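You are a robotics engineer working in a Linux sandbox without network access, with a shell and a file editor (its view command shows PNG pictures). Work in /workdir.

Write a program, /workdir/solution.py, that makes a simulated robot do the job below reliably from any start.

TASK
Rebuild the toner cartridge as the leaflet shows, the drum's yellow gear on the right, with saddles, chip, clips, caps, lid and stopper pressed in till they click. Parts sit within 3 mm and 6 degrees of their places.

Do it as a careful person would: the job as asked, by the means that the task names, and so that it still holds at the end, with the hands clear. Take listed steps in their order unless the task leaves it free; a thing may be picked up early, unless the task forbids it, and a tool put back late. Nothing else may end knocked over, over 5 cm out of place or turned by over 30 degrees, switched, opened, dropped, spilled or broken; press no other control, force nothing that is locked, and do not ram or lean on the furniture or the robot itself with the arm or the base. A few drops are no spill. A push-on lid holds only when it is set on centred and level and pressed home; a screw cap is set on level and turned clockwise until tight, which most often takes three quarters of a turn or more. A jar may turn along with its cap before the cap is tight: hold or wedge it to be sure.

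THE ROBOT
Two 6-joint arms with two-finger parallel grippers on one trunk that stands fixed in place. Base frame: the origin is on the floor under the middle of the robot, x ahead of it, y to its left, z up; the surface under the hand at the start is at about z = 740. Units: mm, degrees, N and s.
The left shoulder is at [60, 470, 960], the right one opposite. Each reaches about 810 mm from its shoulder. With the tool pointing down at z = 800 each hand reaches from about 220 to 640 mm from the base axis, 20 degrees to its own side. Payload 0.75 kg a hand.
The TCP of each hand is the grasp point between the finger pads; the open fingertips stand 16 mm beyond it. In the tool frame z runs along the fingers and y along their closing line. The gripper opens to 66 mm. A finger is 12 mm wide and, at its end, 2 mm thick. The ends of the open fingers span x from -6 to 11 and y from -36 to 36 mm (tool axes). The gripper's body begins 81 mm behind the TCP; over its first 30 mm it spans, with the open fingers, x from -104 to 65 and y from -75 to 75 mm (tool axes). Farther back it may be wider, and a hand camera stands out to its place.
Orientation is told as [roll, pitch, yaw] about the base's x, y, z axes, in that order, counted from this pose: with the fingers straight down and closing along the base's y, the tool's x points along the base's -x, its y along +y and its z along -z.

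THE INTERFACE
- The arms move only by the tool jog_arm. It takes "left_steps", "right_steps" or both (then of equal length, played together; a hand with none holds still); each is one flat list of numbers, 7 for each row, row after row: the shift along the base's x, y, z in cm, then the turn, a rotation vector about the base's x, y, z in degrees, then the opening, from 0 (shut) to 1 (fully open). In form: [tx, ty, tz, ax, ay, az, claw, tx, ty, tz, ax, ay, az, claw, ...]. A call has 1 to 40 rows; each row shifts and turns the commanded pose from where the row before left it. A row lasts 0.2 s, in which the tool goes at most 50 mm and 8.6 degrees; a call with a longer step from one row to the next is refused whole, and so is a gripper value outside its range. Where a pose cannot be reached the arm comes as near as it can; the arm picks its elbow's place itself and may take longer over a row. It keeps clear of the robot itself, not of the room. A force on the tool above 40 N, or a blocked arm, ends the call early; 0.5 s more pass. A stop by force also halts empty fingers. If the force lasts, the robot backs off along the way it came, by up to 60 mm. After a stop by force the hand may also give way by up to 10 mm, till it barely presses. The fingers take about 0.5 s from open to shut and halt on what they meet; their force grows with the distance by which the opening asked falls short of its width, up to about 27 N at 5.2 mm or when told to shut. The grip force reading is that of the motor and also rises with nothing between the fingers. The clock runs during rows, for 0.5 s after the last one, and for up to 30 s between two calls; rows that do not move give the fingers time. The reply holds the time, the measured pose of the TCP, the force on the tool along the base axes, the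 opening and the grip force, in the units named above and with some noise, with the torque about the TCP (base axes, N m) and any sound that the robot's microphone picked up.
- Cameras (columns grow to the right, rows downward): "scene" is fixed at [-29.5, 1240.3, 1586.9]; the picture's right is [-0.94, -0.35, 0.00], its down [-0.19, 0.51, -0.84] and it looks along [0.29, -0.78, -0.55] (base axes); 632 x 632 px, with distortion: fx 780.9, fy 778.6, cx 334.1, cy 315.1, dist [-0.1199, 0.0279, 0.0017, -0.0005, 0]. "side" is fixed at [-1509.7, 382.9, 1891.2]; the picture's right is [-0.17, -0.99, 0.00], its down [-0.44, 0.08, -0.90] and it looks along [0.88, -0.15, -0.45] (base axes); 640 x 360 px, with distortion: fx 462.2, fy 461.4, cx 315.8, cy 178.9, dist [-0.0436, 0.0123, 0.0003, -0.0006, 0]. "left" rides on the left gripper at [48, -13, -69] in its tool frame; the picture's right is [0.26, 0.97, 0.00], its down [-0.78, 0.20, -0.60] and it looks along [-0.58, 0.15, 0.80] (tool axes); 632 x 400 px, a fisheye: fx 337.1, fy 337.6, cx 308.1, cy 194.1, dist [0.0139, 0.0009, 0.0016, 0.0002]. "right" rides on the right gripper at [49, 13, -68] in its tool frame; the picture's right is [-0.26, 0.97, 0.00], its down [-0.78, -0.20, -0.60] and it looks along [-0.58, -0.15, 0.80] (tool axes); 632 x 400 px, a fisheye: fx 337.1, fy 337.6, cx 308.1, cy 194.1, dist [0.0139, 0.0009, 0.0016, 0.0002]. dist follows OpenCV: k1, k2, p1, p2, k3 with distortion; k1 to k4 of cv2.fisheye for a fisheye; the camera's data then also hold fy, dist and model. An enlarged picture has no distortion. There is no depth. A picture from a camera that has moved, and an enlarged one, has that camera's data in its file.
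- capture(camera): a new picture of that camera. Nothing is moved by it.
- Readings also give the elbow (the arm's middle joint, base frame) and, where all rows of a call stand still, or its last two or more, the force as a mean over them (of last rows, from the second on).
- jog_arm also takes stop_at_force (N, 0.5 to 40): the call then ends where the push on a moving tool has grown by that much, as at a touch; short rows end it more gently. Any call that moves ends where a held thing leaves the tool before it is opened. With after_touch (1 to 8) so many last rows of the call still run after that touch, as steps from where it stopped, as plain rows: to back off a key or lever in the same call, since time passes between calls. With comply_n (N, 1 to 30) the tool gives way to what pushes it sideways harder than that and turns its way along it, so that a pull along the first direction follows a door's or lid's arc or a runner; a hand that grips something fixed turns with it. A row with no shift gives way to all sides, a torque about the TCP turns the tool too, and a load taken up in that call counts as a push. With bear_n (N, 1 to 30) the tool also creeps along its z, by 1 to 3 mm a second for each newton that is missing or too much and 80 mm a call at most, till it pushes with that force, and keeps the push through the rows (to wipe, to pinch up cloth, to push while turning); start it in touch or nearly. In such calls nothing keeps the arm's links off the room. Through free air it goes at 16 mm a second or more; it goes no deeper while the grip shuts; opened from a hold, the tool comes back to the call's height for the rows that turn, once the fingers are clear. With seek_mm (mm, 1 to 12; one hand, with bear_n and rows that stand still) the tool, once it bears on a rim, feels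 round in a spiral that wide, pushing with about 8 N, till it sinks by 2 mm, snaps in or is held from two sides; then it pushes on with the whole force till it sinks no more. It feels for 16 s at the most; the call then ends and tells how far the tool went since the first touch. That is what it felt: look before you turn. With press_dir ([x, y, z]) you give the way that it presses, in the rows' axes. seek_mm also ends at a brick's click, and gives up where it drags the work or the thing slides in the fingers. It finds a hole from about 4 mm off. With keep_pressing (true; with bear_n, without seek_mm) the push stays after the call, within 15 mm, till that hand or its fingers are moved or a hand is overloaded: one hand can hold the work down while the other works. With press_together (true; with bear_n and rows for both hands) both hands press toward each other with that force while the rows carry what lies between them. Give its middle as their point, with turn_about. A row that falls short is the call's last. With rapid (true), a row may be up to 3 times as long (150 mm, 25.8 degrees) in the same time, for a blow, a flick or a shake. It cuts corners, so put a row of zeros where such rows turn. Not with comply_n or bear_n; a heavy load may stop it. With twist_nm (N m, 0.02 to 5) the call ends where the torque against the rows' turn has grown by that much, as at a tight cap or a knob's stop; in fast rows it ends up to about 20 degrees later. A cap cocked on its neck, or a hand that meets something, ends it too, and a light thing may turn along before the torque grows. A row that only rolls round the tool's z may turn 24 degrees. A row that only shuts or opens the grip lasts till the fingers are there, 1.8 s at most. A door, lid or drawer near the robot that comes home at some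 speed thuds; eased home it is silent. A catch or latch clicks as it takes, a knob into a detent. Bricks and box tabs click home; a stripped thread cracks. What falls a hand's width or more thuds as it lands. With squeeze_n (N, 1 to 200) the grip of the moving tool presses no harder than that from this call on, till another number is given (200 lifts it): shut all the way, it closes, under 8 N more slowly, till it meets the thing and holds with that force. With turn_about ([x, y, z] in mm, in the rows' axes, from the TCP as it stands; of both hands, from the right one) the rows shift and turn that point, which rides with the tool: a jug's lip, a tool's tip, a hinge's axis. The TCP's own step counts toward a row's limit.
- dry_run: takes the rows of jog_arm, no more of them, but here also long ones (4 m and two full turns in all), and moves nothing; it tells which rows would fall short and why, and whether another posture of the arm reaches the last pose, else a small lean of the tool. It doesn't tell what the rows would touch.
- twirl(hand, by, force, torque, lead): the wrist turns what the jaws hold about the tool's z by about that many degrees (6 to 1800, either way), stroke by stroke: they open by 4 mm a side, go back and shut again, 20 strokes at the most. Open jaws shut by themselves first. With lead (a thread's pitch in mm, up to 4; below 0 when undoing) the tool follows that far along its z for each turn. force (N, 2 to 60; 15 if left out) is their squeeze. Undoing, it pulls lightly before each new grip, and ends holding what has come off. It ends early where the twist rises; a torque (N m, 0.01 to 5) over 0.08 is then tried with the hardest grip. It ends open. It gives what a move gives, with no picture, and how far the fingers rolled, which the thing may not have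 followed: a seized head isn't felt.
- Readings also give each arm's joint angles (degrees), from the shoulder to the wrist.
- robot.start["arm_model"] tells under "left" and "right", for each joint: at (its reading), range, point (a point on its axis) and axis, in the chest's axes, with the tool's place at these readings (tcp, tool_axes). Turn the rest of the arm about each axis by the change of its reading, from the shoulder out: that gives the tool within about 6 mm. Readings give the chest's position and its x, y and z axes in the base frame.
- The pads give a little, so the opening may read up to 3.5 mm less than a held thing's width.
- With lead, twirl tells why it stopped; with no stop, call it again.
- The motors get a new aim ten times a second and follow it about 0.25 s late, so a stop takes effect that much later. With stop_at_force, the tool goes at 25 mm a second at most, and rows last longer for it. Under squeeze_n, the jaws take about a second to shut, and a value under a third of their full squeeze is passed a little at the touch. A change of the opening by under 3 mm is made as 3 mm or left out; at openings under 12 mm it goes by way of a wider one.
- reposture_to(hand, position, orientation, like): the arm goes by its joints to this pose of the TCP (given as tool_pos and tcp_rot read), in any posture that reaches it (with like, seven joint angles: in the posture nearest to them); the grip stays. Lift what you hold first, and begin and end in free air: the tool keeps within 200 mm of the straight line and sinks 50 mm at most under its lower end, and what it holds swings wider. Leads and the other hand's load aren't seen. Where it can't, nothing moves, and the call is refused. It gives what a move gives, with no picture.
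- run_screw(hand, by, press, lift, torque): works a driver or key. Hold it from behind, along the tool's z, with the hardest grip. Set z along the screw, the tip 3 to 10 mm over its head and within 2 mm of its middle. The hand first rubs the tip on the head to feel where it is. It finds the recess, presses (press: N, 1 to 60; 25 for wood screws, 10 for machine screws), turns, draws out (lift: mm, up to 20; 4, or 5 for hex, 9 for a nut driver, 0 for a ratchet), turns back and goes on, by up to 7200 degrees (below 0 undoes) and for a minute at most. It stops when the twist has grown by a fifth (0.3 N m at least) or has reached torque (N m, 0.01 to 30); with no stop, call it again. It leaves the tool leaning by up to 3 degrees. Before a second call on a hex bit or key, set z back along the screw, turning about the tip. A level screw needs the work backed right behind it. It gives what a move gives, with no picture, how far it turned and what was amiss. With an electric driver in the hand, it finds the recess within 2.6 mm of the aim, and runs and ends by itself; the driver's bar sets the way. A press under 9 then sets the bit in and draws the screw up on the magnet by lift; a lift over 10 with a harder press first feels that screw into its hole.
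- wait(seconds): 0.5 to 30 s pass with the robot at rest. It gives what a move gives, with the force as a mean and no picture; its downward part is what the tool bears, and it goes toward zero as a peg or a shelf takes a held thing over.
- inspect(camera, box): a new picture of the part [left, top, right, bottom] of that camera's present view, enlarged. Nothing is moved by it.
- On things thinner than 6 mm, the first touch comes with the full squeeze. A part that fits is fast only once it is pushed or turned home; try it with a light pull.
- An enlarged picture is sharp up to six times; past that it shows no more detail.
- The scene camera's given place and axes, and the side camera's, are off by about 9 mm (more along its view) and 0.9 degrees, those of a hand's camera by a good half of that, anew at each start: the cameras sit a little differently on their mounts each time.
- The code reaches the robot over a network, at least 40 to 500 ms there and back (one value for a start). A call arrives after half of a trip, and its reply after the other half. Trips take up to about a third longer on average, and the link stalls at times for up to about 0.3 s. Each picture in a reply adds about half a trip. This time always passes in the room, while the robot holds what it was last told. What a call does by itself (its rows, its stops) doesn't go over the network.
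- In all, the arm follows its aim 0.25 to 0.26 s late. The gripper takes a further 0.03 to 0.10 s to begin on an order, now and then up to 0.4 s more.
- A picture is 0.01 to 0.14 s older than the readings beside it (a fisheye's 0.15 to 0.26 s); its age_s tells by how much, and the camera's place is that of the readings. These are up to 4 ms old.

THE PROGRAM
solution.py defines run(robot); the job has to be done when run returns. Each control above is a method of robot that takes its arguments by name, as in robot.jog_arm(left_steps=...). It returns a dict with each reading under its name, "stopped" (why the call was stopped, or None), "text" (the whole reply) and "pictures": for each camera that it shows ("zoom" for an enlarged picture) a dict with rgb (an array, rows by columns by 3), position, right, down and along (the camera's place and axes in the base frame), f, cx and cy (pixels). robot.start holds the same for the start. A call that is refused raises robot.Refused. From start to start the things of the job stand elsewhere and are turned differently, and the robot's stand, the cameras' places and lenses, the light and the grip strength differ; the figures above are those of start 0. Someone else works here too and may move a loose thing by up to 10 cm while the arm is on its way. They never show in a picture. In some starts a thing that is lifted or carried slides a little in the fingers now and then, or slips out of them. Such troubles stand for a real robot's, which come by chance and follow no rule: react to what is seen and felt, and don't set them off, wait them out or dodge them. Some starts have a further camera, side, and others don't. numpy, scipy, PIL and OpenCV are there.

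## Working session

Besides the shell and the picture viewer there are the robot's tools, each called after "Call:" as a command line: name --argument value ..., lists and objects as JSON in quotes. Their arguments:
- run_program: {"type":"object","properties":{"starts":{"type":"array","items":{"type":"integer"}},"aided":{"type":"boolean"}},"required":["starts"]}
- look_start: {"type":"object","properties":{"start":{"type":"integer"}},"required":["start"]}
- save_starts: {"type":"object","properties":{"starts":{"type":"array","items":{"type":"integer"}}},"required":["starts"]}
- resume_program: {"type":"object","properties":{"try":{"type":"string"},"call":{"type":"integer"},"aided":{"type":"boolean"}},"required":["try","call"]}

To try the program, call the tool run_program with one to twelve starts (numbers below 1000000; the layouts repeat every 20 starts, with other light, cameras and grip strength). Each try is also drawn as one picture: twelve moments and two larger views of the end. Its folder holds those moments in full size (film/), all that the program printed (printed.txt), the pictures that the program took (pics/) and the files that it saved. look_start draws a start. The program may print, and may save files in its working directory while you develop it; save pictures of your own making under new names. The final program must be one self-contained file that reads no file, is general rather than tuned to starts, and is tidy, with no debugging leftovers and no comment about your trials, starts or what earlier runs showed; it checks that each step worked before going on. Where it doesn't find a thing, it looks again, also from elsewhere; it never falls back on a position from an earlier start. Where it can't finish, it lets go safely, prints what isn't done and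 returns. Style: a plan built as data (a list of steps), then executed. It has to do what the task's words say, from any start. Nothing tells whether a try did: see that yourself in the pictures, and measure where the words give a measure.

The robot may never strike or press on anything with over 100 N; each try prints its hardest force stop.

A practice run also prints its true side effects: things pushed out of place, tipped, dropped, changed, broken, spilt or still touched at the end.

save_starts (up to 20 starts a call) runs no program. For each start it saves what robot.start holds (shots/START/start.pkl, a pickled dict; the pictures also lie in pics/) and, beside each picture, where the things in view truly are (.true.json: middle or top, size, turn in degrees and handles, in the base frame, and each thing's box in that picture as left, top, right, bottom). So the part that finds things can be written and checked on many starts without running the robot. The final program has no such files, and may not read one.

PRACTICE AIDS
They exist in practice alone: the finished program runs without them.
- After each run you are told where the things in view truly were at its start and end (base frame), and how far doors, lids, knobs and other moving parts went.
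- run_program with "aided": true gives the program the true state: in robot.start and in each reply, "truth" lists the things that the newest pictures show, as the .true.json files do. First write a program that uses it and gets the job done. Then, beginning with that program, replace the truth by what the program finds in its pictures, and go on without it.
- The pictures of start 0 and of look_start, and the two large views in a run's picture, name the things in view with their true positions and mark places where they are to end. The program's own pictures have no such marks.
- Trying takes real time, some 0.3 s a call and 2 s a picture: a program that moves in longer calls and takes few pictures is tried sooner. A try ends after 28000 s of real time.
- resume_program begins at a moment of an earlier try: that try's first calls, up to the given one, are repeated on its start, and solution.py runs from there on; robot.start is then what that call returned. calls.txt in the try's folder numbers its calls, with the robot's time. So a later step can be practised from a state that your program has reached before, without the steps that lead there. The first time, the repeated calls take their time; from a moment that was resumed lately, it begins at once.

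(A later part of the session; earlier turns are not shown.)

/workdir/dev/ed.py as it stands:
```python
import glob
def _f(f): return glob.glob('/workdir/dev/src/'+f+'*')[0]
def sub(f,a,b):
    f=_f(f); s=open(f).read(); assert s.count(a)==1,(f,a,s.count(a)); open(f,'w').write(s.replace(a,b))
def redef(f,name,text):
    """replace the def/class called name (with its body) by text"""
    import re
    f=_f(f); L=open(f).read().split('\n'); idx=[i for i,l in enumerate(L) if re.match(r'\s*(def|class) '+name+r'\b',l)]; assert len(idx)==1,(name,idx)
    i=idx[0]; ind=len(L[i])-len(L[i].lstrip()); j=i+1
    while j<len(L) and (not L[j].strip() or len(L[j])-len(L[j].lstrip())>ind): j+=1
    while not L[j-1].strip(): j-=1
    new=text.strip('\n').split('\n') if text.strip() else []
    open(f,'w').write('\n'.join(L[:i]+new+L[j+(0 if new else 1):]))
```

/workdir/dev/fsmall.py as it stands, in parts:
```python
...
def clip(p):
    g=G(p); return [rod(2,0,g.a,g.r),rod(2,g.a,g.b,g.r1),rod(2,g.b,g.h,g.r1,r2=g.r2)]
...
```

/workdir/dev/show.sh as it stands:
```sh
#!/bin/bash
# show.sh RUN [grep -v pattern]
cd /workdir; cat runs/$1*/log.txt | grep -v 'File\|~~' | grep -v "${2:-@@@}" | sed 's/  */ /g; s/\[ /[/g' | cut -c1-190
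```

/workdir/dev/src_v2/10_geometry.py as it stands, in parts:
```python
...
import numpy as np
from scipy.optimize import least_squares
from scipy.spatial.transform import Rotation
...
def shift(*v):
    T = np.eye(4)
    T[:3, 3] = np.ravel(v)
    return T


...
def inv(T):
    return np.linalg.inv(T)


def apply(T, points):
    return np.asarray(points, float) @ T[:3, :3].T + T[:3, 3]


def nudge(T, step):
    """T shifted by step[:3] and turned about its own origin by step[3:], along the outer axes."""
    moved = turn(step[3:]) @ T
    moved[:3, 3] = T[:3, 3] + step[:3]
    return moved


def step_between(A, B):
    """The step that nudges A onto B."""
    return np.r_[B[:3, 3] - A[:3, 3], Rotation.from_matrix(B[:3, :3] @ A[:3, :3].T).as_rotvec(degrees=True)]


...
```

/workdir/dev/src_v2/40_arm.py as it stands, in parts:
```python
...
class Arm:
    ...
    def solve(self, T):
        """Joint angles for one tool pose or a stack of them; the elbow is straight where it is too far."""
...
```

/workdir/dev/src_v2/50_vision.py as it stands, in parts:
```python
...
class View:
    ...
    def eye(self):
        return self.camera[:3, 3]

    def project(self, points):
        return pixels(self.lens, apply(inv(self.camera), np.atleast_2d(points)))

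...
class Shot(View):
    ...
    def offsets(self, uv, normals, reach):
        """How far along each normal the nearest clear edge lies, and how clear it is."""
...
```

View /workdir/dev/m.png

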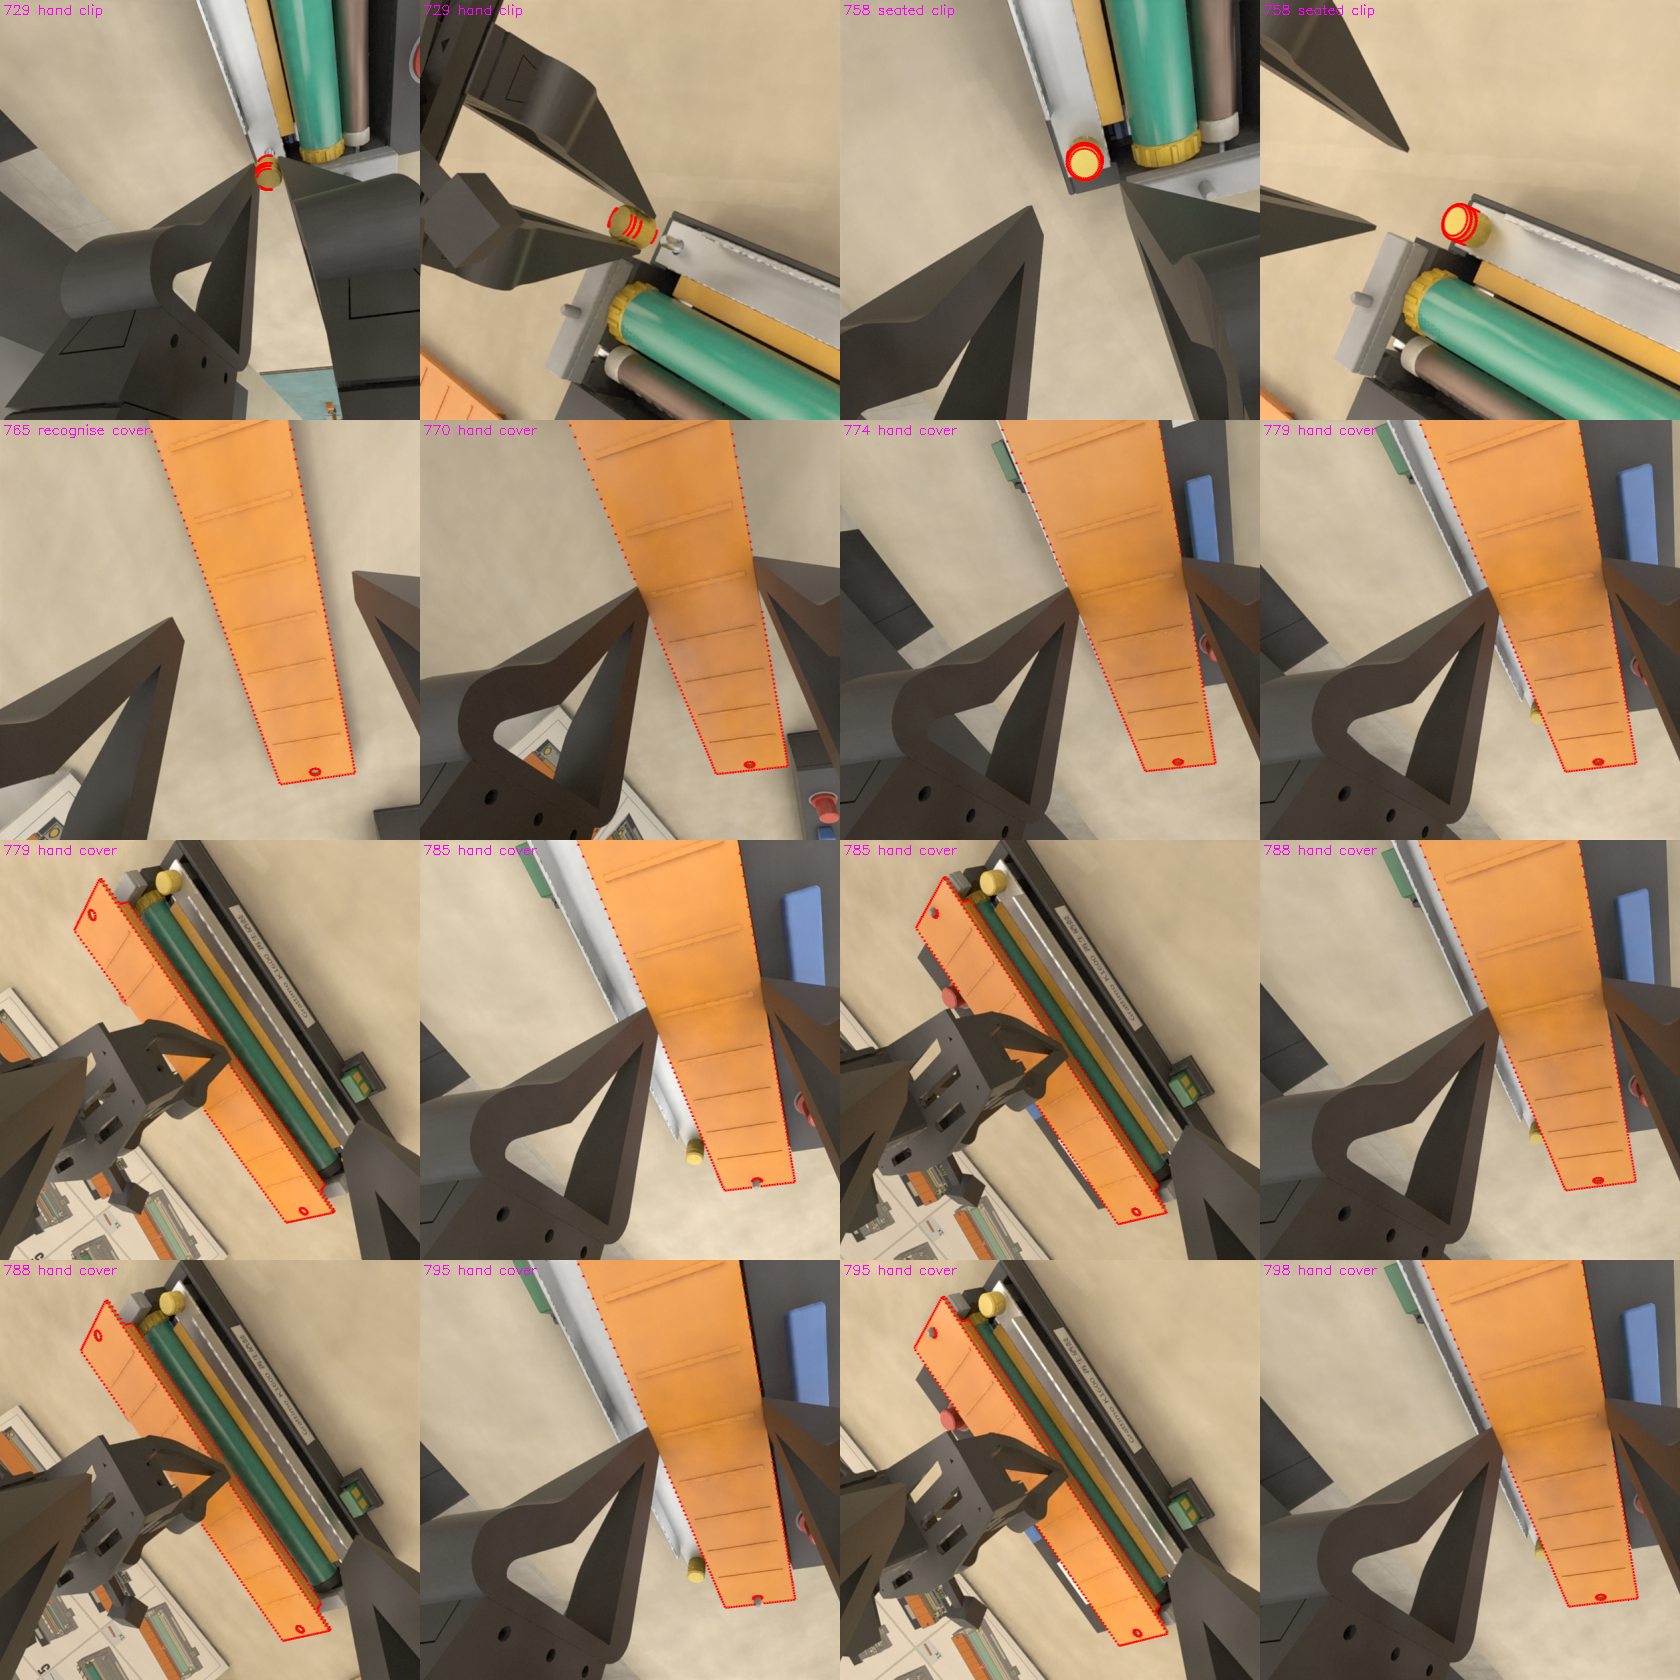

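```bash
cd /workdir
python3 - <<'EOF'
exec(open('/workdir/dev/ed.py').read())
redef('50','fit','''
def edge_terms(shot, points, along, pose, reach, pivots):
    """For edge points of a posed solid: how they move across their edges with a step about each pivot, how far off
    the picture has them and how clearly, the width and the noise of that search, and their weight."""
    world = apply(pose, points)
    uv, normals = shot.place(points, along, pose)
    scale = shot.scale(world.mean(0))
    noise = 0.5 + 0.1 * scale
    span = int(np.clip(reach * scale, 2 * noise + 2, 30))
    off, clear = shot.offsets(uv, normals, span)
    pull = np.stack([((shot.project(world + 0.01 * e) - uv) * normals).sum(1) * 100 for e in np.eye(3)], 1)
    return ([np.c_[pull, np.radians(np.cross(world - pivot, pull))] for pivot in pivots],
            np.c_[off, clear, np.tile([span / 4, noise, 8 / np.sqrt(len(off))], (len(off), 1))])


def fit_all(models, shots, reach, loose=False):
    """Draw the models' edges onto those in the shots, from up to reach mm off; if loose, the cameras after the first
    may be a little off too. Returns each model's pose and the share of its edges that was found."""
    centre = apply(models[0].pose, models[0].solid.middle)
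    starts = [m.pose @ shift(m.solid.middle) for m in models] + [shift(centre)] * len(shots)
    slacks = [m.slack for m in models] + [np.array(CAMERA_SLACK) * (1 if loose and k else 1e-3) for k in range(len(shots))]
    weigh = block_diag(*[np.kron(np.eye(2), axes.T) / np.asarray(slack, float)[:, None]
                         for axes, slack in zip([m.axes for m in models] + [np.eye(3)] * len(shots), slacks)])
    places, pairs = list(starts), list(product(range(len(models)), range(len(shots))))
    for stage, share in enumerate((1, 0.8, 0.6, 0.4, 0.25, 0.15, 0.1, 0.1)):
        terms = []
        poses = {(m, k): shift(centre) @ inv(places[len(models) + k]) @ places[m] @ shift(-models[m].solid.middle) for m, k in pairs}
        if stage in (0, 4):
            edges = {(m, k): shots[k].edges(models[m].solid, poses[m, k], 900) for m, k in pairs}
        for (m, k), (points, along) in edges.items():
            if len(points) >= 20:
                pulls, rest = edge_terms(shots[k], points, along, poses[m, k], reach * share, [places[m][:3, 3], centre])
                J = np.zeros((len(points), len(places), 6))
                J[:, m], J[:, len(models) + k] = pulls[0], -pulls[1]
                terms.append(np.c_[J.reshape(len(J), -1), rest, np.full(len(J), m)])
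        if not terms:
            return [(m.pose, 0.0) for m in models]
        terms = np.concatenate(terms)
        J, (off, clear, width, noise, weight, owner) = terms[:, :-6], terms[:, -6:].T
        back = weigh @ np.ravel([step_between(place, start) for place, start in zip(places, starts)])
        step = np.zeros(len(back))
        for _ in range(5):
            w = clear * weight / noise ** 2 / (1 + ((off - J @ step) / width) ** 2) / 4
            step = np.linalg.solve((J.T * w) @ J + weigh.T @ weigh, (J.T * w) @ off + weigh.T @ back)
        places = [nudge(place, s) for place, s in zip(places, step.reshape(-1, 6))]
    found = (np.abs(off - J @ step) < noise + 0.2) * np.minimum(2 * clear, 1) * weight
    return [(place @ shift(-model.solid.middle), found[owner == m].sum() / (weight[owner == m].sum() + 1e-9))
            for m, (model, place) in enumerate(zip(models, places))]


def fit(solid, pose, shots, slack, reach):
    return fit_all([Model(solid, pose, slack)], shots, reach)[0]
''')
sub('50','''def edge_terms(''','''# A solid at a guessed pose, from which it may differ by about slack (mm and degrees along the axes).
Model = namedtuple('Model', 'solid pose slack axes', defaults=(np.eye(3),))
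CAMERA_SLACK = (1.5, 1.5, 1.5, 0.3, 0.3, 0.3)


def edge_terms(''')
sub('10','from scipy.optimize','from scipy.linalg import block_diag\nfrom scipy.optimize')
EOF
grep -n "fit(" dev/src/*.py | grep -v "def fit"
```

```text
dev/src/70_senses.py:27:            seen, found = max((fit(edges, pose, [shot], (9, 9, 9, 0.4, 0.4, 0.4), 2.5, tool) for pose in guesses[:3]),
dev/src/70_senses.py:70:        fits = [fit(solid, pose, [shot], (20, 20, 20, 5, 5, 5), 5) for pose in slide(solid, guesses, shot, doubt + 5, ray)[:4]]
dev/src/70_senses.py:72:        return fit(solid, pose, [shot], (20, 20, 20, 5, 5, 5), 2.5)
dev/src/70_senses.py:150:        self.rack.pose, found = fit(self.rack.solid, self.rack.pose, shots, (8, 8, 0.1, 0.05, 0.05, 4), 10)
dev/src/70_senses.py:210:        results = [fit(solid, part.pose, [shot], slack, 3)]
dev/src/70_senses.py:212:            results += [fit(solid, pose, [shot], slack, 4 if kind.long else 2)
dev/src/70_senses.py:226:            pose, _ = fit(kind.solid, pose, shots, (8, 8, 6, 3, 3, 3), 8)
dev/src/70_senses.py:231:        return fit(kind.solid, pose, shots, (8, 8, 0.1, 0.05, 0.05, 3), 8)[0]
dev/src/80_hands.py:73:        pose, found = fit(part.solid, expected, shots, (2.5, 0.7, 1.5, 1.5, 4, 1.5), 3, axes=tool[:3, :3])
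dev/src/80_hands.py:95:        fits = [fit(solid, guess, [shot], (4, 4, 0.7, 0.2, 0.2, 1), 2.5) for guess in guesses]
dev/src/80_hands.py:168:        pose, found = fit(part.solid, self.shell.pose @ seat, shots, (2, 2, 2, 3, 3, 3), 3)
```

```bash
cd /workdir; ls dev dev/src; wc -l dev/src/*; cat dev/src/10_geometry* dev/src/20_solid*
```

```text
dev:
a1.py
a2.py
a3.py
ba.pkl
ba.py
base.py
blob.py
build.sh
cal.py
devlog.py
ed.py
ffing.py
ffing0.py
ffing2.py
fhand.py
fing.pkl
fkin.py
fkin2.py
fkin3.py
fkin4.py
flong.py
frack.py
froll.py
fshell.py
fsmall.py
geo.py
kin.py
kin_012_start16.pkl
kin_012_start3.pkl
kin_012_start5.pkl
lib.py
m.png
m1.png
mk.sh
mont.py
mount.pkl
paints.py
photo.py
plansim.py
plot.py
ps1.txt
ps2.txt
psall.sh
sheet.py
shell.pkl
show.sh
small.pkl
src
src_v1
src_v2
t1.py
t10.py
t2.py
t3.py
t4.py
t5.py
t6.py
t7.py
t8.py
t9.py
true16.py
v1.py
vd.py
wire.py
zm.py

dev/src:
10_geometry.py
20_solid.py
30_parts.py
40_arm.py
50_vision.py
60_rig.py
70_senses.py
75_planner.py
80_hands.py
90_plan.py
   59 dev/src/10_geometry.py
  142 dev/src/20_solid.py
  145 dev/src/30_parts.py
  192 dev/src/40_arm.py
  267 dev/src/50_vision.py
  125 dev/src/60_rig.py
  242 dev/src/70_senses.py
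  153 dev/src/75_planner.py
  235 dev/src/80_hands.py
   21 dev/src/90_plan.py
 1581 total
from collections import namedtuple
from functools import cache, cached_property
from itertools import product

import cv2
import numpy as np
from scipy.linalg import block_diag
from scipy.optimize import least_squares
from scipy.spatial.transform import Rotation

TABLE = 740.0
X, Y, Z = np.eye(3)


class Trouble(Exception):
    """A step did not work out; it may be tried again."""


# ---------------------------------------------------------------- poses (4 x 4, mm and degrees)

def unit(v):
    return v / np.maximum(np.linalg.norm(v, axis=-1, keepdims=True), 1e-12)


def shift(*v):
    T = np.eye(4)
    T[:3, 3] = np.ravel(v)
    return T


def turn(vector):
    T = np.eye(4)
    T[:3, :3] = cv2.Rodrigues(np.radians(np.asarray(vector, float)))[0]
    return T


def inv(T):
    return np.linalg.inv(T)


def apply(T, points):
    return np.asarray(points, float) @ T[:3, :3].T + T[:3, 3]


def nudge(T, step):
    """T shifted by step[:3] and turned about its own origin by step[3:], along the outer axes."""
    moved = turn(step[3:]) @ T
    moved[:3, 3] = T[:3, 3] + step[:3]
    return moved


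def step_between(A, B):
    """The step that nudges A onto B."""
    return np.r_[B[:3, 3] - A[:3, 3], Rotation.from_matrix(B[:3, :3] @ A[:3, :3].T).as_rotvec(degrees=True)]


def heading(v):
    return np.degrees(np.arctan2(v[1], v[0]))

# ---------------------------------------------------------------- solids made of convex pieces

# A piece spans two rings of corners. Of a round one only the outline shows; a shiny one shows no true edges.
Piece = namedtuple('Piece', 'a b paint round shiny', defaults=(None, False, False))


def prism(axis, low, high, outline, paint=None):
    outline = np.array(outline, float)
    return Piece(np.insert(outline, axis, low, 1), np.insert(outline, axis, high, 1), paint)


def rectangle(x0, x1, y0, y1, z):
    return np.array([(x0, y0, z), (x1, y0, z), (x1, y1, z), (x0, y1, z)], float)


def box(x0, x1, y0, y1, z0, z1, paint=None):
    return Piece(rectangle(x0, x1, y0, y1, z0), rectangle(x0, x1, y0, y1, z1), paint)


def rod(axis, low, high, radius, paint=None, at=(0, 0), taper=0.0, shiny=False):
    count = 12 if radius < 5 else 24
    angles = np.arange(count) * 2 * np.pi / count
    ring = np.c_[np.cos(angles), np.sin(angles)]
    return Piece(np.insert(at + ring * radius, axis, low, 1), np.insert(at + ring * (radius - taper), axis, high, 1),
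                 paint, True, shiny)


def mirrored(pieces, axis=0):
    flip = 1 - 2 * np.eye(3)[axis]
    return pieces + [p._replace(a=p.a * flip, b=p.b * flip) for p in pieces]


def spaced(length, pitch):
    count = max(1, round(length / pitch))
    return (np.arange(count) + 0.5) / count


def faces_of(piece):
    """The corner lists of a piece's sides, then of its two ends."""
    a, b = piece.a, piece.b
    return [np.array([a[i - 1], a[i], b[i], b[i - 1]]) for i in range(len(a))] + [a, b]


class Solid:
    """A union of pieces, with sample points on its edges (rim) and on its faces (skin)."""

    def __init__(self, pieces, pitch):
        self.pieces = pieces
        self.corners = np.concatenate([np.r_[p.a, p.b] for p in pieces])
        self.low, self.high = self.corners.min(0), self.corners.max(0)
        self.middle, self.radius = (self.low + self.high) / 2, np.linalg.norm(self.high - self.low) / 2
        planes = [[self.plane(face, p) for face in faces_of(p)] for p in pieces]
        self.first = np.cumsum([0] + [len(group) for group in planes[:-1]])
        self.planes = np.concatenate(planes).astype('f4')
        self.sample_edges(planes, pitch)
        self.sample_faces(planes, 2.5 * pitch)
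        self.probes = np.r_[self.corners, self.rim[::2], self.skin]

    @staticmethod
    def plane(face, piece):
        normal = unit(np.cross(face, np.roll(face, -1, 0)).sum(0))
        normal *= np.sign((face.mean(0) - np.r_[piece.a, piece.b].mean(0)) @ normal)
        return np.r_[normal, normal @ face.mean(0)]

    def sample_edges(self, planes, pitch):
        rows = []
        for p, group in zip(self.pieces, planes):
            n = len(p.a)
            for i in range(n):
                for u, v, other, soft in ((p.a[i - 1], p.a[i], n, False), (p.b[i - 1], p.b[i], n + 1, False),
                                          (p.a[i], p.b[i], (i + 1) % n, p.round)):
                    length = np.linalg.norm(v - u)
                    if length > 0.3 and not p.shiny:
                        same = np.r_[(v - u) / length, group[i][:3], group[other][:3], soft]
                        rows += [np.r_[u + (v - u) * s, same] for s in spaced(length, pitch * np.clip(length / 40, 1, 2))]
        rows = np.array(rows)
        at, along, one, two, soft = *np.split(rows[:, :12], 4, 1), rows[:, 12] > 0
        filled = sum((self.depth(at + 0.08 * (np.cos(t) * one + np.sin(t) * np.cross(along, one))) < 0).astype(int)
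                     for t in (np.arange(24) + 0.5) * np.pi / 12)
        keep = np.where(soft, self.depth(at + 0.1 * unit(one + two)) > 0, (filled != 12) & (filled < 23))
        self.rim, self.along, self.sides, self.soft = at[keep], along[keep], (one[keep], two[keep]), soft[keep]

    def sample_faces(self, planes, pitch):
        rows, paints = [], []
        for p, group in zip(self.pieces, planes):
            for face, plane in zip(faces_of(p), group):
                if len(face) == 4:
                    u, v = face[1] - face[0], face[2] - face[3]
                    points = [(face[0] + u * s) * (1 - t) + (face[3] + v * s) * t
                              for s in spaced(np.linalg.norm(u), pitch)
                              for t in spaced(np.linalg.norm(face[3] - face[0]), pitch)]
                else:
                    centre = face.mean(0)
                    points = [centre + (corner - centre) * s for corner in face[::2]
                              for s in spaced(np.linalg.norm(corner - centre), pitch)]
                rows += [np.r_[point, plane[:3]] for point in points]
                paints += [p.paint] * len(points)
        rows = np.array(rows)
        keep = self.depth(rows[:, :3] + 0.05 * rows[:, 3:]) > 0
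        self.skin, self.normals, self.paints = rows[keep, :3], rows[keep, 3:], np.array(paints)[keep]

    def depth(self, points):
        """Roughly how far outside the points are; negative inside."""
        return np.maximum.reduceat(points.astype('f4') @ self.planes[:, :3].T - self.planes[:, 3], self.first, 1).min(1)

    def hides(self, eye, points, grow=-0.04):
        room = (self.planes[:, 3] + grow - self.planes[:, :3] @ eye).astype('f4')
        rate = (points - eye).astype('f4') @ self.planes[:, :3].T
        ahead = rate > -1e-6
        cross = room / np.where(np.abs(rate) < 1e-6, 1e-6, rate)
        enter = np.maximum.reduceat(np.where(ahead, 0, cross), self.first, 1)
        leave = np.minimum.reduceat(np.where(ahead, cross, 1), self.first, 1)
        return (enter < np.minimum(leave, 1)).any(1)

    def outline(self, eye, most):
        """Points of the edges that show from the eye, and the edges' directions there."""
        one, two = (((eye - self.rim) * side).sum(1) > 0 for side in self.sides)
        shown = thinned(np.flatnonzero(np.where(self.soft, one != two, one | two)), 2 * most)
        shown = shown[~self.hides(eye, self.rim[shown])]
        return self.rim[shown], self.along[shown]


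def thinned(items, most):
    return items[np.linspace(0, len(items) - 1, min(len(items), most)).astype(int)]


# A solid at a pose, and how many millimetres others must keep away from it.
Body = namedtuple('Body', 'solid pose margin', defaults=(0.0,))


def touches(movers, obstacles, margin=0.0):
    for mover in movers:
        centre = apply(mover.pose, mover.solid.middle)
        for solid, pose, own_margin in obstacles:
            near, back = margin + mover.margin + own_margin, inv(pose)
            spot = apply(back, centre)
            if np.linalg.norm(spot - np.clip(spot, solid.low, solid.high)) < mover.solid.radius + near:
                points = apply(back @ mover.pose, mover.solid.probes)
                points = points[((points > solid.low - near) & (points < solid.high + near)).all(1)]
                if len(points) and solid.depth(points).min() < near:
                    return True
    return False
```

```bash
cd /workdir; cat dev/src/30_parts* dev/src/40_arm*
```

```text
# ---------------------------------------------------------------- the things of the job
# Each is drawn as it sits in the cartridge: x to the right, y from the front to the back, z up.

def shell_pieces():
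    def tower(x0, x1, y0, y1, front, back, knee, top):
        return prism(0, x0, x1, [(y0, 4), (y1, 4), (y1, knee), (y1 - back, top), (y0 + front, top), (y0, knee)])

    def pocket(x, y, half_x, half_y, wall, top):
        def section(middle, half, k):
            return [(middle + k * (half + out), z) for out, z in ((0, 4), (wall, 4), (wall, top), (1, top), (0, top - 1.6))]
        return ([prism(1, y - half_y - wall, y + half_y + wall, section(x, half_x, k)) for k in (-1, 1)]
                + [prism(0, x - half_x, x + half_x, section(y, half_y, k)) for k in (-1, 1)])

    end = [box(122, 132, -58.1, -37, 4, 21.8), tower(122, 132, -37, -21.3, 0, 2, 37, 40),
           box(122, 132, -21.3, -12.5, 4, 28), tower(122, 132, -12.5, 0.75, 2, 2, 37, 40),
           box(122, 132, 0.75, 7.55, 4, 24), tower(122, 132, 7.55, 16.7, 2, 0, 37, 40),
           box(122, 132, 16.7, 20.1, 4, 30), box(129, 132, 20.1, 58.3, 4, 32),
           tower(117.4, 129, 22.1, 35.85, 0, 2.5, 20, 24), box(117.4, 129, 35.85, 42.6, 4, 13),
           tower(117.4, 129, 42.6, 55.25, 2.5, 0, 20, 24), box(105.85, 118.2, -54.7, -42.3, 4, 29.8),
           rod(2, 29.8, 41, 2.1, at=(112, -48.5), shiny=True), *pocket(108, -27.95, 6.25, 7.25, 2.6, 9)]
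    end += [rod(2, 40, 47, 2.3, at=(127.5, y), taper=0.9) for y in (-28.9, 12.2)]
    end += [box(x - 0.5, x + 0.5, -58.1, 20.1, 4, 5) for x in (16.1, 48.3, 80.5)]
    rest = [box(-132, 132, -60.8, 58.3, 0.4, 4), box(-132, 132, -60.8, -58.1, 4, 21.8), box(-129, 129, 20.1, 22.1, 4, 32),
            box(-129, 129, 55.25, 58.3, 4, 32), box(-85.9, -53.8, -77.1, -60.8, 0.4, 4),
            *pocket(-69.85, -69.05, 10.3, 4.3, 3, 12)]
    return [p._replace(paint='black') for p in mirrored(end) + rest]


def saddle_pieces(paint):
    prong = prism(0, -6, 6, [(3.4, 9.5), (7, 9.5), (7, 15), (4.85, 15), (3.4, 12.9)], paint)
    return [box(-6, 6, -7, 7, 0, 9.5, paint), *mirrored([prong], 1)]


SHAPES = {
    'shell': shell_pieces(),
    'rack': [box(-85, 85, -104, 104, 0, 4, 'wood'), *mirrored([box(63, 77, -100, 100, 4, 20)._replace(shiny=True)])],
    'white saddle': saddle_pieces('white'),
    'blue saddle': saddle_pieces('blue'),
    'chip': [box(-10, 10, -3.9, 3.9, 0, 22, 'green'), *mirrored([box(1.5, 7.6, -4.05, -3.9, 11, 19.1, 'yellow')])],
    'charge roller': [rod(0, -100.7, 100.7, 6, 'black'), rod(0, -114, 114, 3, shiny=True)],
    'developer roller': [rod(0, -113, 113, 7, 'brown'), *mirrored([rod(0, 113, 121.2, 6.7, 'white')]),
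                         rod(0, -131, 131, 3, shiny=True)],
    'drum': [rod(0, -113, 113, 12, 'teal'), rod(0, 113, 121.2, 11.6, 'yellow'), rod(0, -121.2, -113, 12, 'black'),
             rod(0, -131, 131, 4, shiny=True)],
    'auger': [rod(0, -112.5, 112.5, 4.6, 'white'), *mirrored([rod(0, 112.5, 115.5, 6.3, 'white')]),
              rod(0, -127, 127, 2.9, 'white')],
    'lid': [box(-128.6, 128.6, -16.2, 16.2, 0, 5, 'black'), box(-132, 132, -19, 19, 5, 9, 'black'),
            box(-32, 32, -7, 7, 9, 21, 'blue'), box(-102, -58, -8, 8, 9, 9.1, 'white'),
            rod(2, 9, 9.1, 12.5, at=(85, 0)), rod(2, 9.1, 9.2, 7.3, at=(85, 0))],
    'wiper': [box(-120, 120, -9, 9, 0, 2, 'grey'), box(-94.7, 94.7, -9, -7.4, 2, 12), box(-104, 104, 9, 17.8, 0, 1.9, 'amber'),
              *mirrored([rod(2, 2, 2.1, 3.2, at=(112, 0))])],
    'stopper': [rod(2, 0, 6, 7, 'red'), rod(2, 6, 8.5, 11, 'red'), rod(2, 8.5, 20, 8, 'red'), rod(2, 20, 21, 8, 'red', taper=1)],
    'cap': [box(-6, 6, -26, 26, 0, 7.8, 'grey'), box(-5.9, 5.9, -25.9, 25.9, 7.8, 11.8, 'grey'),
            rod(2, 11.8, 18.5, 2.4, 'grey'), rod(2, 18.5, 20, 2.4, 'grey', taper=0.9),
            *mirrored([rod(2, -0.1, 0, 2.9, at=(0, 20.6))], 1)],
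    'clip': [rod(2, 0, 9, 6.55, 'yellow'), rod(2, 9, 12, 6.45, 'yellow'), rod(2, 12, 13, 6.45, 'yellow', taper=1)],
    'cover': [box(-134, 134, -24, 24, 7, 9.5, 'orange'), *mirrored([box(-116, 116, 22, 24, 0, 7, 'orange')], 1),
              *mirrored([rod(2, 9.5, 9.6, 3.2, at=(127.5, 0))])],
}
RACK = 16.0


def upright(up):
    """The turn that brings a direction to the vertical."""
    up = unit(np.array(up, float))
    axis = np.cross(up, Z) if abs(up[2]) < 1 else X
    return turn(unit(axis) * np.degrees(np.arccos(up[2])))


def about(axis, step, through=(0, 0, 0)):
    return np.array([shift(through) @ turn(axis * a) @ shift(-np.array(through)) for a in np.arange(0, 360, step)])


class Kind:
    """What is known of a kind of thing.

    ups: the directions that may point up where it lies, the likeliest first
    same: the turns that leave it as it was
    grips: where the fingers may meet it: (middle, closing direction, width)
    """

    def __init__(self, name, ups, same, grips, rolls=False):
        self.name, self.same, self.grips, self.rolls = name, same, grips, rolls
        self.long = max(np.ptp(np.r_[p.a, p.b], axis=0).max() for p in SHAPES[name]) > 100
        self.solid = Solid(SHAPES[name], 1.5 if self.long else 0.6)
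        self.rests = [self.lying(upright(up)) for up in ups]
        self.rests += [shift(Z * RACK) @ self.rests[0]] if rolls else []

    def turnings(self, rest, step):
        """The rest turned about the vertical in such steps, without those that look alike."""
        alike = np.sum(self.same[:, :3, :3] @ rest[2, :3] @ rest[2, :3] > 0.999)
        return about(Z, step)[:max(1, round(360 / step / alike))] @ rest

    def lying(self, R):
        """The pose, so turned, on the table with its middle over the origin."""
        middle = apply(R, self.solid.middle)
        return shift(-middle[0], -middle[1], TABLE - round(apply(R, self.solid.corners)[:, 2].min() * 2 - 0.4) / 2) @ R


def along(reach, y, z, width):
    return [((x, y, z), Y, width) for x in (0, -reach / 3, reach / 3, -2 * reach / 3, 2 * reach / 3, -reach, reach)]


def roller(name, width, ends_alike=True):
    same = np.concatenate([about(X, 10) @ end for end in (TWICE if ends_alike else ONCE)])
    return Kind(name, [Z], same, along(51, 0, 0, width), rolls=True)


ONCE, TWICE, ROUND = about(Z, 360), about(Z, 180), about(Z, 15)
KINDS = {kind.name: kind for kind in [
    Kind('shell', [Z], ONCE, along(60, -59.4, 15, 2.7) + along(60, 56.8, 25, 3) + [((x, -6, 33), X, 10) for x in (-127, 127)]),
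    Kind('rack', [Z], TWICE, []),
    *[Kind(name, [X, Z, Y, -Z], TWICE, [((2, 0, 11.5), Y, 14), ((0, 0, 9), Y, 14), ((0, 0, 6), X, 12)])
      for name in ('white saddle', 'blue saddle')],
    Kind('chip', [-Y, Z, Y, X, -X, -Z], ONCE, [((0, -1, 16), X, 20), ((0, 0, 11), X, 20), ((0, 0, 13), Y, 8)]),
    roller('charge roller', 12), roller('developer roller', 14), roller('drum', 24, False), roller('auger', 14),
    Kind('lid', [Z], ONCE, along(21, 0, 17.5, 14) + along(90, 0, 7.5, 38)),
    Kind('wiper', [Z], ONCE, along(75, -8.2, 9.5, 1.6)),
    Kind('stopper', [Z, (1, 0, -0.25), -Z], ROUND, [((0, 0, 16), Y, 16)]),
    Kind('cap', [X, Z, Y, (0.8, 0, -0.6)], TWICE, [((0, 0, 7), Y, 52), ((0, 0, 7), X, 12)]),
    Kind('clip', [Z, X, -Z], ROUND, [((0, 0, 7), Y, 13)]),
    Kind('cover', [Z], TWICE, along(96, 0, 8, 48)),
]}


class Part:
    """A thing of the job: where it belongs in the shell's frame, and where it was last seen.

    entry: how high above its seat it first meets what guides it there
    drop: how high above its seat it is let go, since the fingers have no room lower down
    """

    def __init__(self, kind, seat=(0, 0, 0), entry=0.0, clicks=False, drop=0.0):
        self.kind, self.seat, self.entry, self.clicks, self.drop = KINDS[kind], shift(seat), entry, clicks, drop
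        self.name, self.solid = kind, self.kind.solid
        self.pose = None
        self.fitted = False

    @property
    def middle(self):
        return apply(self.pose, self.solid.middle)

    @property
    def body(self):
        return Body(self.solid, self.pose)

# ---------------------------------------------------------------- the arms

UPPER_ARM, FOREARM, HAND = np.hypot(300, 60), 300.0, 199.75
CRANK = np.degrees(np.arctan2(60, 300))
LOWEST = np.array([-120, -95, 30, -150, 15, -165])
HIGHEST = np.array([120, 66, 170, 150, 118, 165])
SAG = np.array([0, -1.5, -0.3, 0, -0.15, 0])
STICTION = np.array([0.22, 0.68, 0.28, 0.08, 0.05, 0.2])
STIFFNESS = np.array([43, 265, 227, 78, 37, 10.4])
FULL_GAP = 66.0
STILL = [np.zeros(6)]

FINGER = Solid([Piece(rectangle(-1.8, 7.8, 0, 1.6, 16),
                      np.array([(-16.5, 3.5, -28), (23, 3.5, -28), (17.5, 19, -28), (-11.5, 19, -28)])),
                Piece(rectangle(-16.5, 23, 3.5, 19, -28), rectangle(-24, 24, 4, 22, -45)),
                box(-18, 24, 2, 20, -68, -45)], 1.5)
PALM = Solid([box(-18, 24, -74, 74, -98, -68), box(42, 65, -25, 25, -95, -70), box(-28, 28, -28, 28, -200, -98),
              prism(1, -22, 22, [(-98.5, -95.7), (-60.5, -113.5), (-20, -110), (-20, -134), (-70, -134), (-108, -116.5)])], 4)
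UPPER_LINK = Solid([box(-45, 45, -45, 45, 60, UPPER_ARM + 35)], 10)
FORE_LINK = Solid([box(-30, FOREARM + 30, -35, 35, -30, 30)], 10)


class FingerEdges:
    """The edges of both fingers that show in the hand's own camera."""
    CORNERS = np.array([(15.7, 16.1, -20.2), (7.9, 1.58, 16.2), (7.8, 0.18, 15.95), (-1.65, -0.08, 15.2), (-13.5, 3.1, -19.8)])
    middle, radius = np.array([3, 0, 8.0]), 10.0

    def __init__(self, gap):
        rows = np.array([np.r_[a + (b - a) * s + Y * gap / 2, unit(b - a)] for a, b in zip(self.CORNERS, self.CORNERS[1:])
                         for s in spaced(np.linalg.norm(b - a), 0.5)])
        self.rows = np.r_[rows, rows * [1, -1, 1, 1, -1, 1]]

    def outline(self, eye, most):
        return np.split(thinned(self.rows, most), 2, 1)


def fingers(tool, gap, margin=0.0):
    return [Body(FINGER, tool @ np.diag([1, k, 1, 1]) @ shift(Y * gap / 2), margin) for k in (1, -1)]


class Arm:
    """One arm. Joint angles are true ones (readings plus offset) unless they are named otherwise."""

    def __init__(self, robot, hand):
        self.robot, self.hand = robot, hand
        self.side = 1.0 if hand == 'right' else -1.0
        self.shoulder = np.array([60, -470 * self.side, 960.0])
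        self.mount = self.seen_mount = shift(47.8, 12.67 * self.side, -69.45) @ turn(Z * (90 + 14.9 * self.side)) @ turn(X * -36.67)
        self.offset = np.zeros(6)
        self.opening = FULL_GAP
        self.lens = robot.start['pictures'][hand]
        self.twin = self.held = self.grasp = None
        self.clicked = False
        self.note(robot.start)
        self.aim = self.angles

    def note(self, reply):
        tool = np.eye(4)
        tool[:3, :3] = Rotation.from_euler('xyz', reply[self.hand + '_tcp_rot'], degrees=True).as_matrix() * [-1, 1, -1]
        tool[:3, 3] = reply[self.hand + '_tool_pos']
        self.reading = self.solve(tool)
        self.gap = reply[self.hand + '_finger_gap']
        self.reply = reply

    @property
    def angles(self):
        return self.reading + self.offset

    @property
    def tool(self):
        return self.forward(self.angles)

    def frames(self, q):
        """The poses of the upper arm at the shoulder, the forearm at the elbow, the wrist and the tool."""
        upper = shift(self.shoulder) @ turn(Z * self.side * q[0]) @ turn(Y * (q[1] + CRANK))
        fore = upper @ shift(0, 0, UPPER_ARM) @ turn(Y * (q[2] - CRANK - 90))
        wrist = fore @ shift(FOREARM, 0, 0) @ turn(X * self.side * q[3]) @ turn(Y * q[4]) @ turn(X * self.side * q[5])
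        return upper, fore, wrist, wrist @ shift(HAND, 0, 0) @ turn(Y * 90)

    def forward(self, q):
        return self.frames(q)[3]

    def bodies(self, q, gap):
        upper, fore, _, tool = self.frames(q)
        return fingers(tool, gap) + [Body(PALM, tool, 4), Body(FORE_LINK, fore, 10), Body(UPPER_LINK, upper, 10)]

    def solve(self, T):
        """Joint angles for one tool pose or a stack of them; the elbow is straight where it is too far."""
        x, z = T[..., :3, 0], T[..., :3, 2]
        w = T[..., :3, 3] - HAND * z - self.shoulder
        d = np.minimum(np.linalg.norm(w, axis=-1), UPPER_ARM + FOREARM - 1e-6)
        swing = np.arctan2(w[..., 1], w[..., 0])
        inner = np.arccos(np.clip((UPPER_ARM ** 2 + d * d - FOREARM ** 2) / (2 * UPPER_ARM * d), -1, 1))
        lift = np.arctan2(np.hypot(w[..., 0], w[..., 1]), w[..., 2]) - inner
        bend = np.arccos(np.clip((d * d - UPPER_ARM ** 2 - FOREARM ** 2) / (2 * UPPER_ARM * FOREARM), -1, 1))
        fore = np.stack([np.sin(lift + bend) * np.cos(swing), np.sin(lift + bend) * np.sin(swing),
                         np.cos(lift + bend)], -1)
        across = np.stack([-np.sin(swing), np.cos(swing), 0 * swing], -1)
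        roll = np.arctan2((z * across).sum(-1), -(z * np.cross(fore, across)).sum(-1))
        pitch = np.arccos(np.clip((z * fore).sum(-1), -1, 1))
        spin = np.arctan2((fore * np.cross(z, x)).sum(-1), -(fore * x).sum(-1))
        q = np.degrees(np.stack([swing, lift, bend, roll, pitch, spin], -1))
        return q * [self.side, 1, 1, self.side, 1, self.side] + [0, -CRANK, CRANK, 0, 0, 0]

    def strain(self, T):
        """How awkward tool poses are for this arm; infinite where they cannot be reached."""
        q = self.solve(T)
        room = np.minimum(q - LOWEST, HIGHEST - q)
        cost = (np.maximum(1 - room / [20, 10, 30, 40, 20, 20], 0) ** 2).sum(-1) + (q[..., 3] / 120) ** 2
        return np.where(room.min(-1) >= 0, cost, np.inf)

    def jacobian(self, point):
        """The step of a point that rides with the tool for a degree of each joint, as columns."""
        local = inv(self.tool) @ shift(point)
        return np.array([step_between(shift(point), self.forward(self.angles + 0.01 * e) @ local) for e in np.eye(6)]).T * 100

    def yielding(self, point, force):
        """How far each joint's command must lie beyond it for that point to push with that force."""
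        return np.degrees(np.degrees(force @ self.jacobian(point)[:3] / 1000) / STIFFNESS)

    def line(self, start, goal, pace=12.0):
        """Joint angles along a straight line that starts and ends gently; pace in mm a row."""
        step = step_between(start, goal)
        length = max(np.linalg.norm(step[:3]), np.linalg.norm(step[3:]) * 5)
        return [self.solve(nudge(start, step * s)) for s in eased(length / pace)]

    def sweep(self, start, goal, pace=30.0):
        """Joint angles that change evenly, starting and ending gently."""
        d = np.abs(goal - start)
        length = max(10 * np.hypot(d[0], d[1] + d[2] / 2) + 4 * (d[3] + d[4]), 5 * np.hypot(d[1:5].sum(), d[0] + d[5]))
        return [start + (goal - start) * s for s in eased(length / pace)]

    def follow(self, path, hold=False, trust=1.0):
        """Play joint angles. Each joint is led by as much as it sticks, and let go of at the end unless it is to hold.
        By what the joints then miss their goal, with so much trust, their commands were off."""
        at, way, aims = self.angles, np.zeros(6), []
        for q in path:
            moving = np.abs(q - at) > 0.03
            at, way = np.where(moving, q, at), np.where(moving, np.sign(q - at), way)
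            aims.append(at + way * STICTION)
        self.command(aims + [aims[-1]] * 2 + ([] if hold else [aims[-1], at]))
        self.aim = self.aim + trust * (self.angles - at)

    def advance(self, step):
        """Go on by a step the way that the joints already pull. Only rows that do not turn are followed finely."""
        change = self.solve(shift(step) @ self.tool) - self.angles
        count = max(1, round(np.linalg.norm(step) / 2))
        self.command([self.aim + change * k / count for k in range(1, count + 1)] + [self.aim + change] * 2, turning=False)

    def approach(self, goal, way, points, within):
        """Come up to a goal along a way, again and again till the points, given in the tool's frame, are on course."""
        start = shift(-way * 7) @ goal
        log = []
        for attempt in range(12):
            self.follow(self.line(self.tool, start, 6) + self.line(start, goal, 3), hold=True, trust=0.6 if attempt else 1.0)
            miss = apply(self.tool, points) - apply(goal, points)
            log.append(round(float(np.linalg.norm(np.cross(miss, way), axis=1).max()), 1))
            if np.linalg.norm(np.cross(miss, way), axis=1).max() < within * (1 + attempt / 10):
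                break
        LOG('    approach', log, miss.mean(0))

    def relax(self):
        self.command([self.angles] * 2)

    def command(self, aims, turning=True):
        """Take the joints' commands through these angles."""
        poses = [self.forward(q - self.offset + SAG) for q in [self.aim, *aims]]
        rows, self.aim = [], aims[-1]
        for a, b in zip(poses, poses[1:]):
            step = step_between(a, b) * np.repeat([1, turning], 3)
            count = int(max(np.linalg.norm(step[:3]) / 48, np.linalg.norm(step[3:]) / 8.3)) + 1
            rows += [step / count] * count
        self.play(rows)

    def play(self, rows):
        """Send rows (mm and degrees)."""
        claw = float(np.clip(self.opening / FULL_GAP, 0, 1))
        for k in range(0, len(rows), 40):
            flat = [float(v) for row in rows[k:k + 40] for v in (*row[:3] / 10, *row[3:], claw)]
            self.note(self.robot.jog_arm(**{self.hand + '_steps': flat}))
            self.twin.note(self.reply)
            self.clicked |= 'snap' in self.reply['text']
            if self.reply['stopped']:
                self.aim = self.angles
                raise Trouble('the %s arm was stopped: %s' % (self.hand, self.reply['stopped']))


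def eased(rows):
    count = int(rows * 1.5) + 2
    return (1 - np.cos(np.pi * np.arange(1, count + 1) / count)) / 2
```

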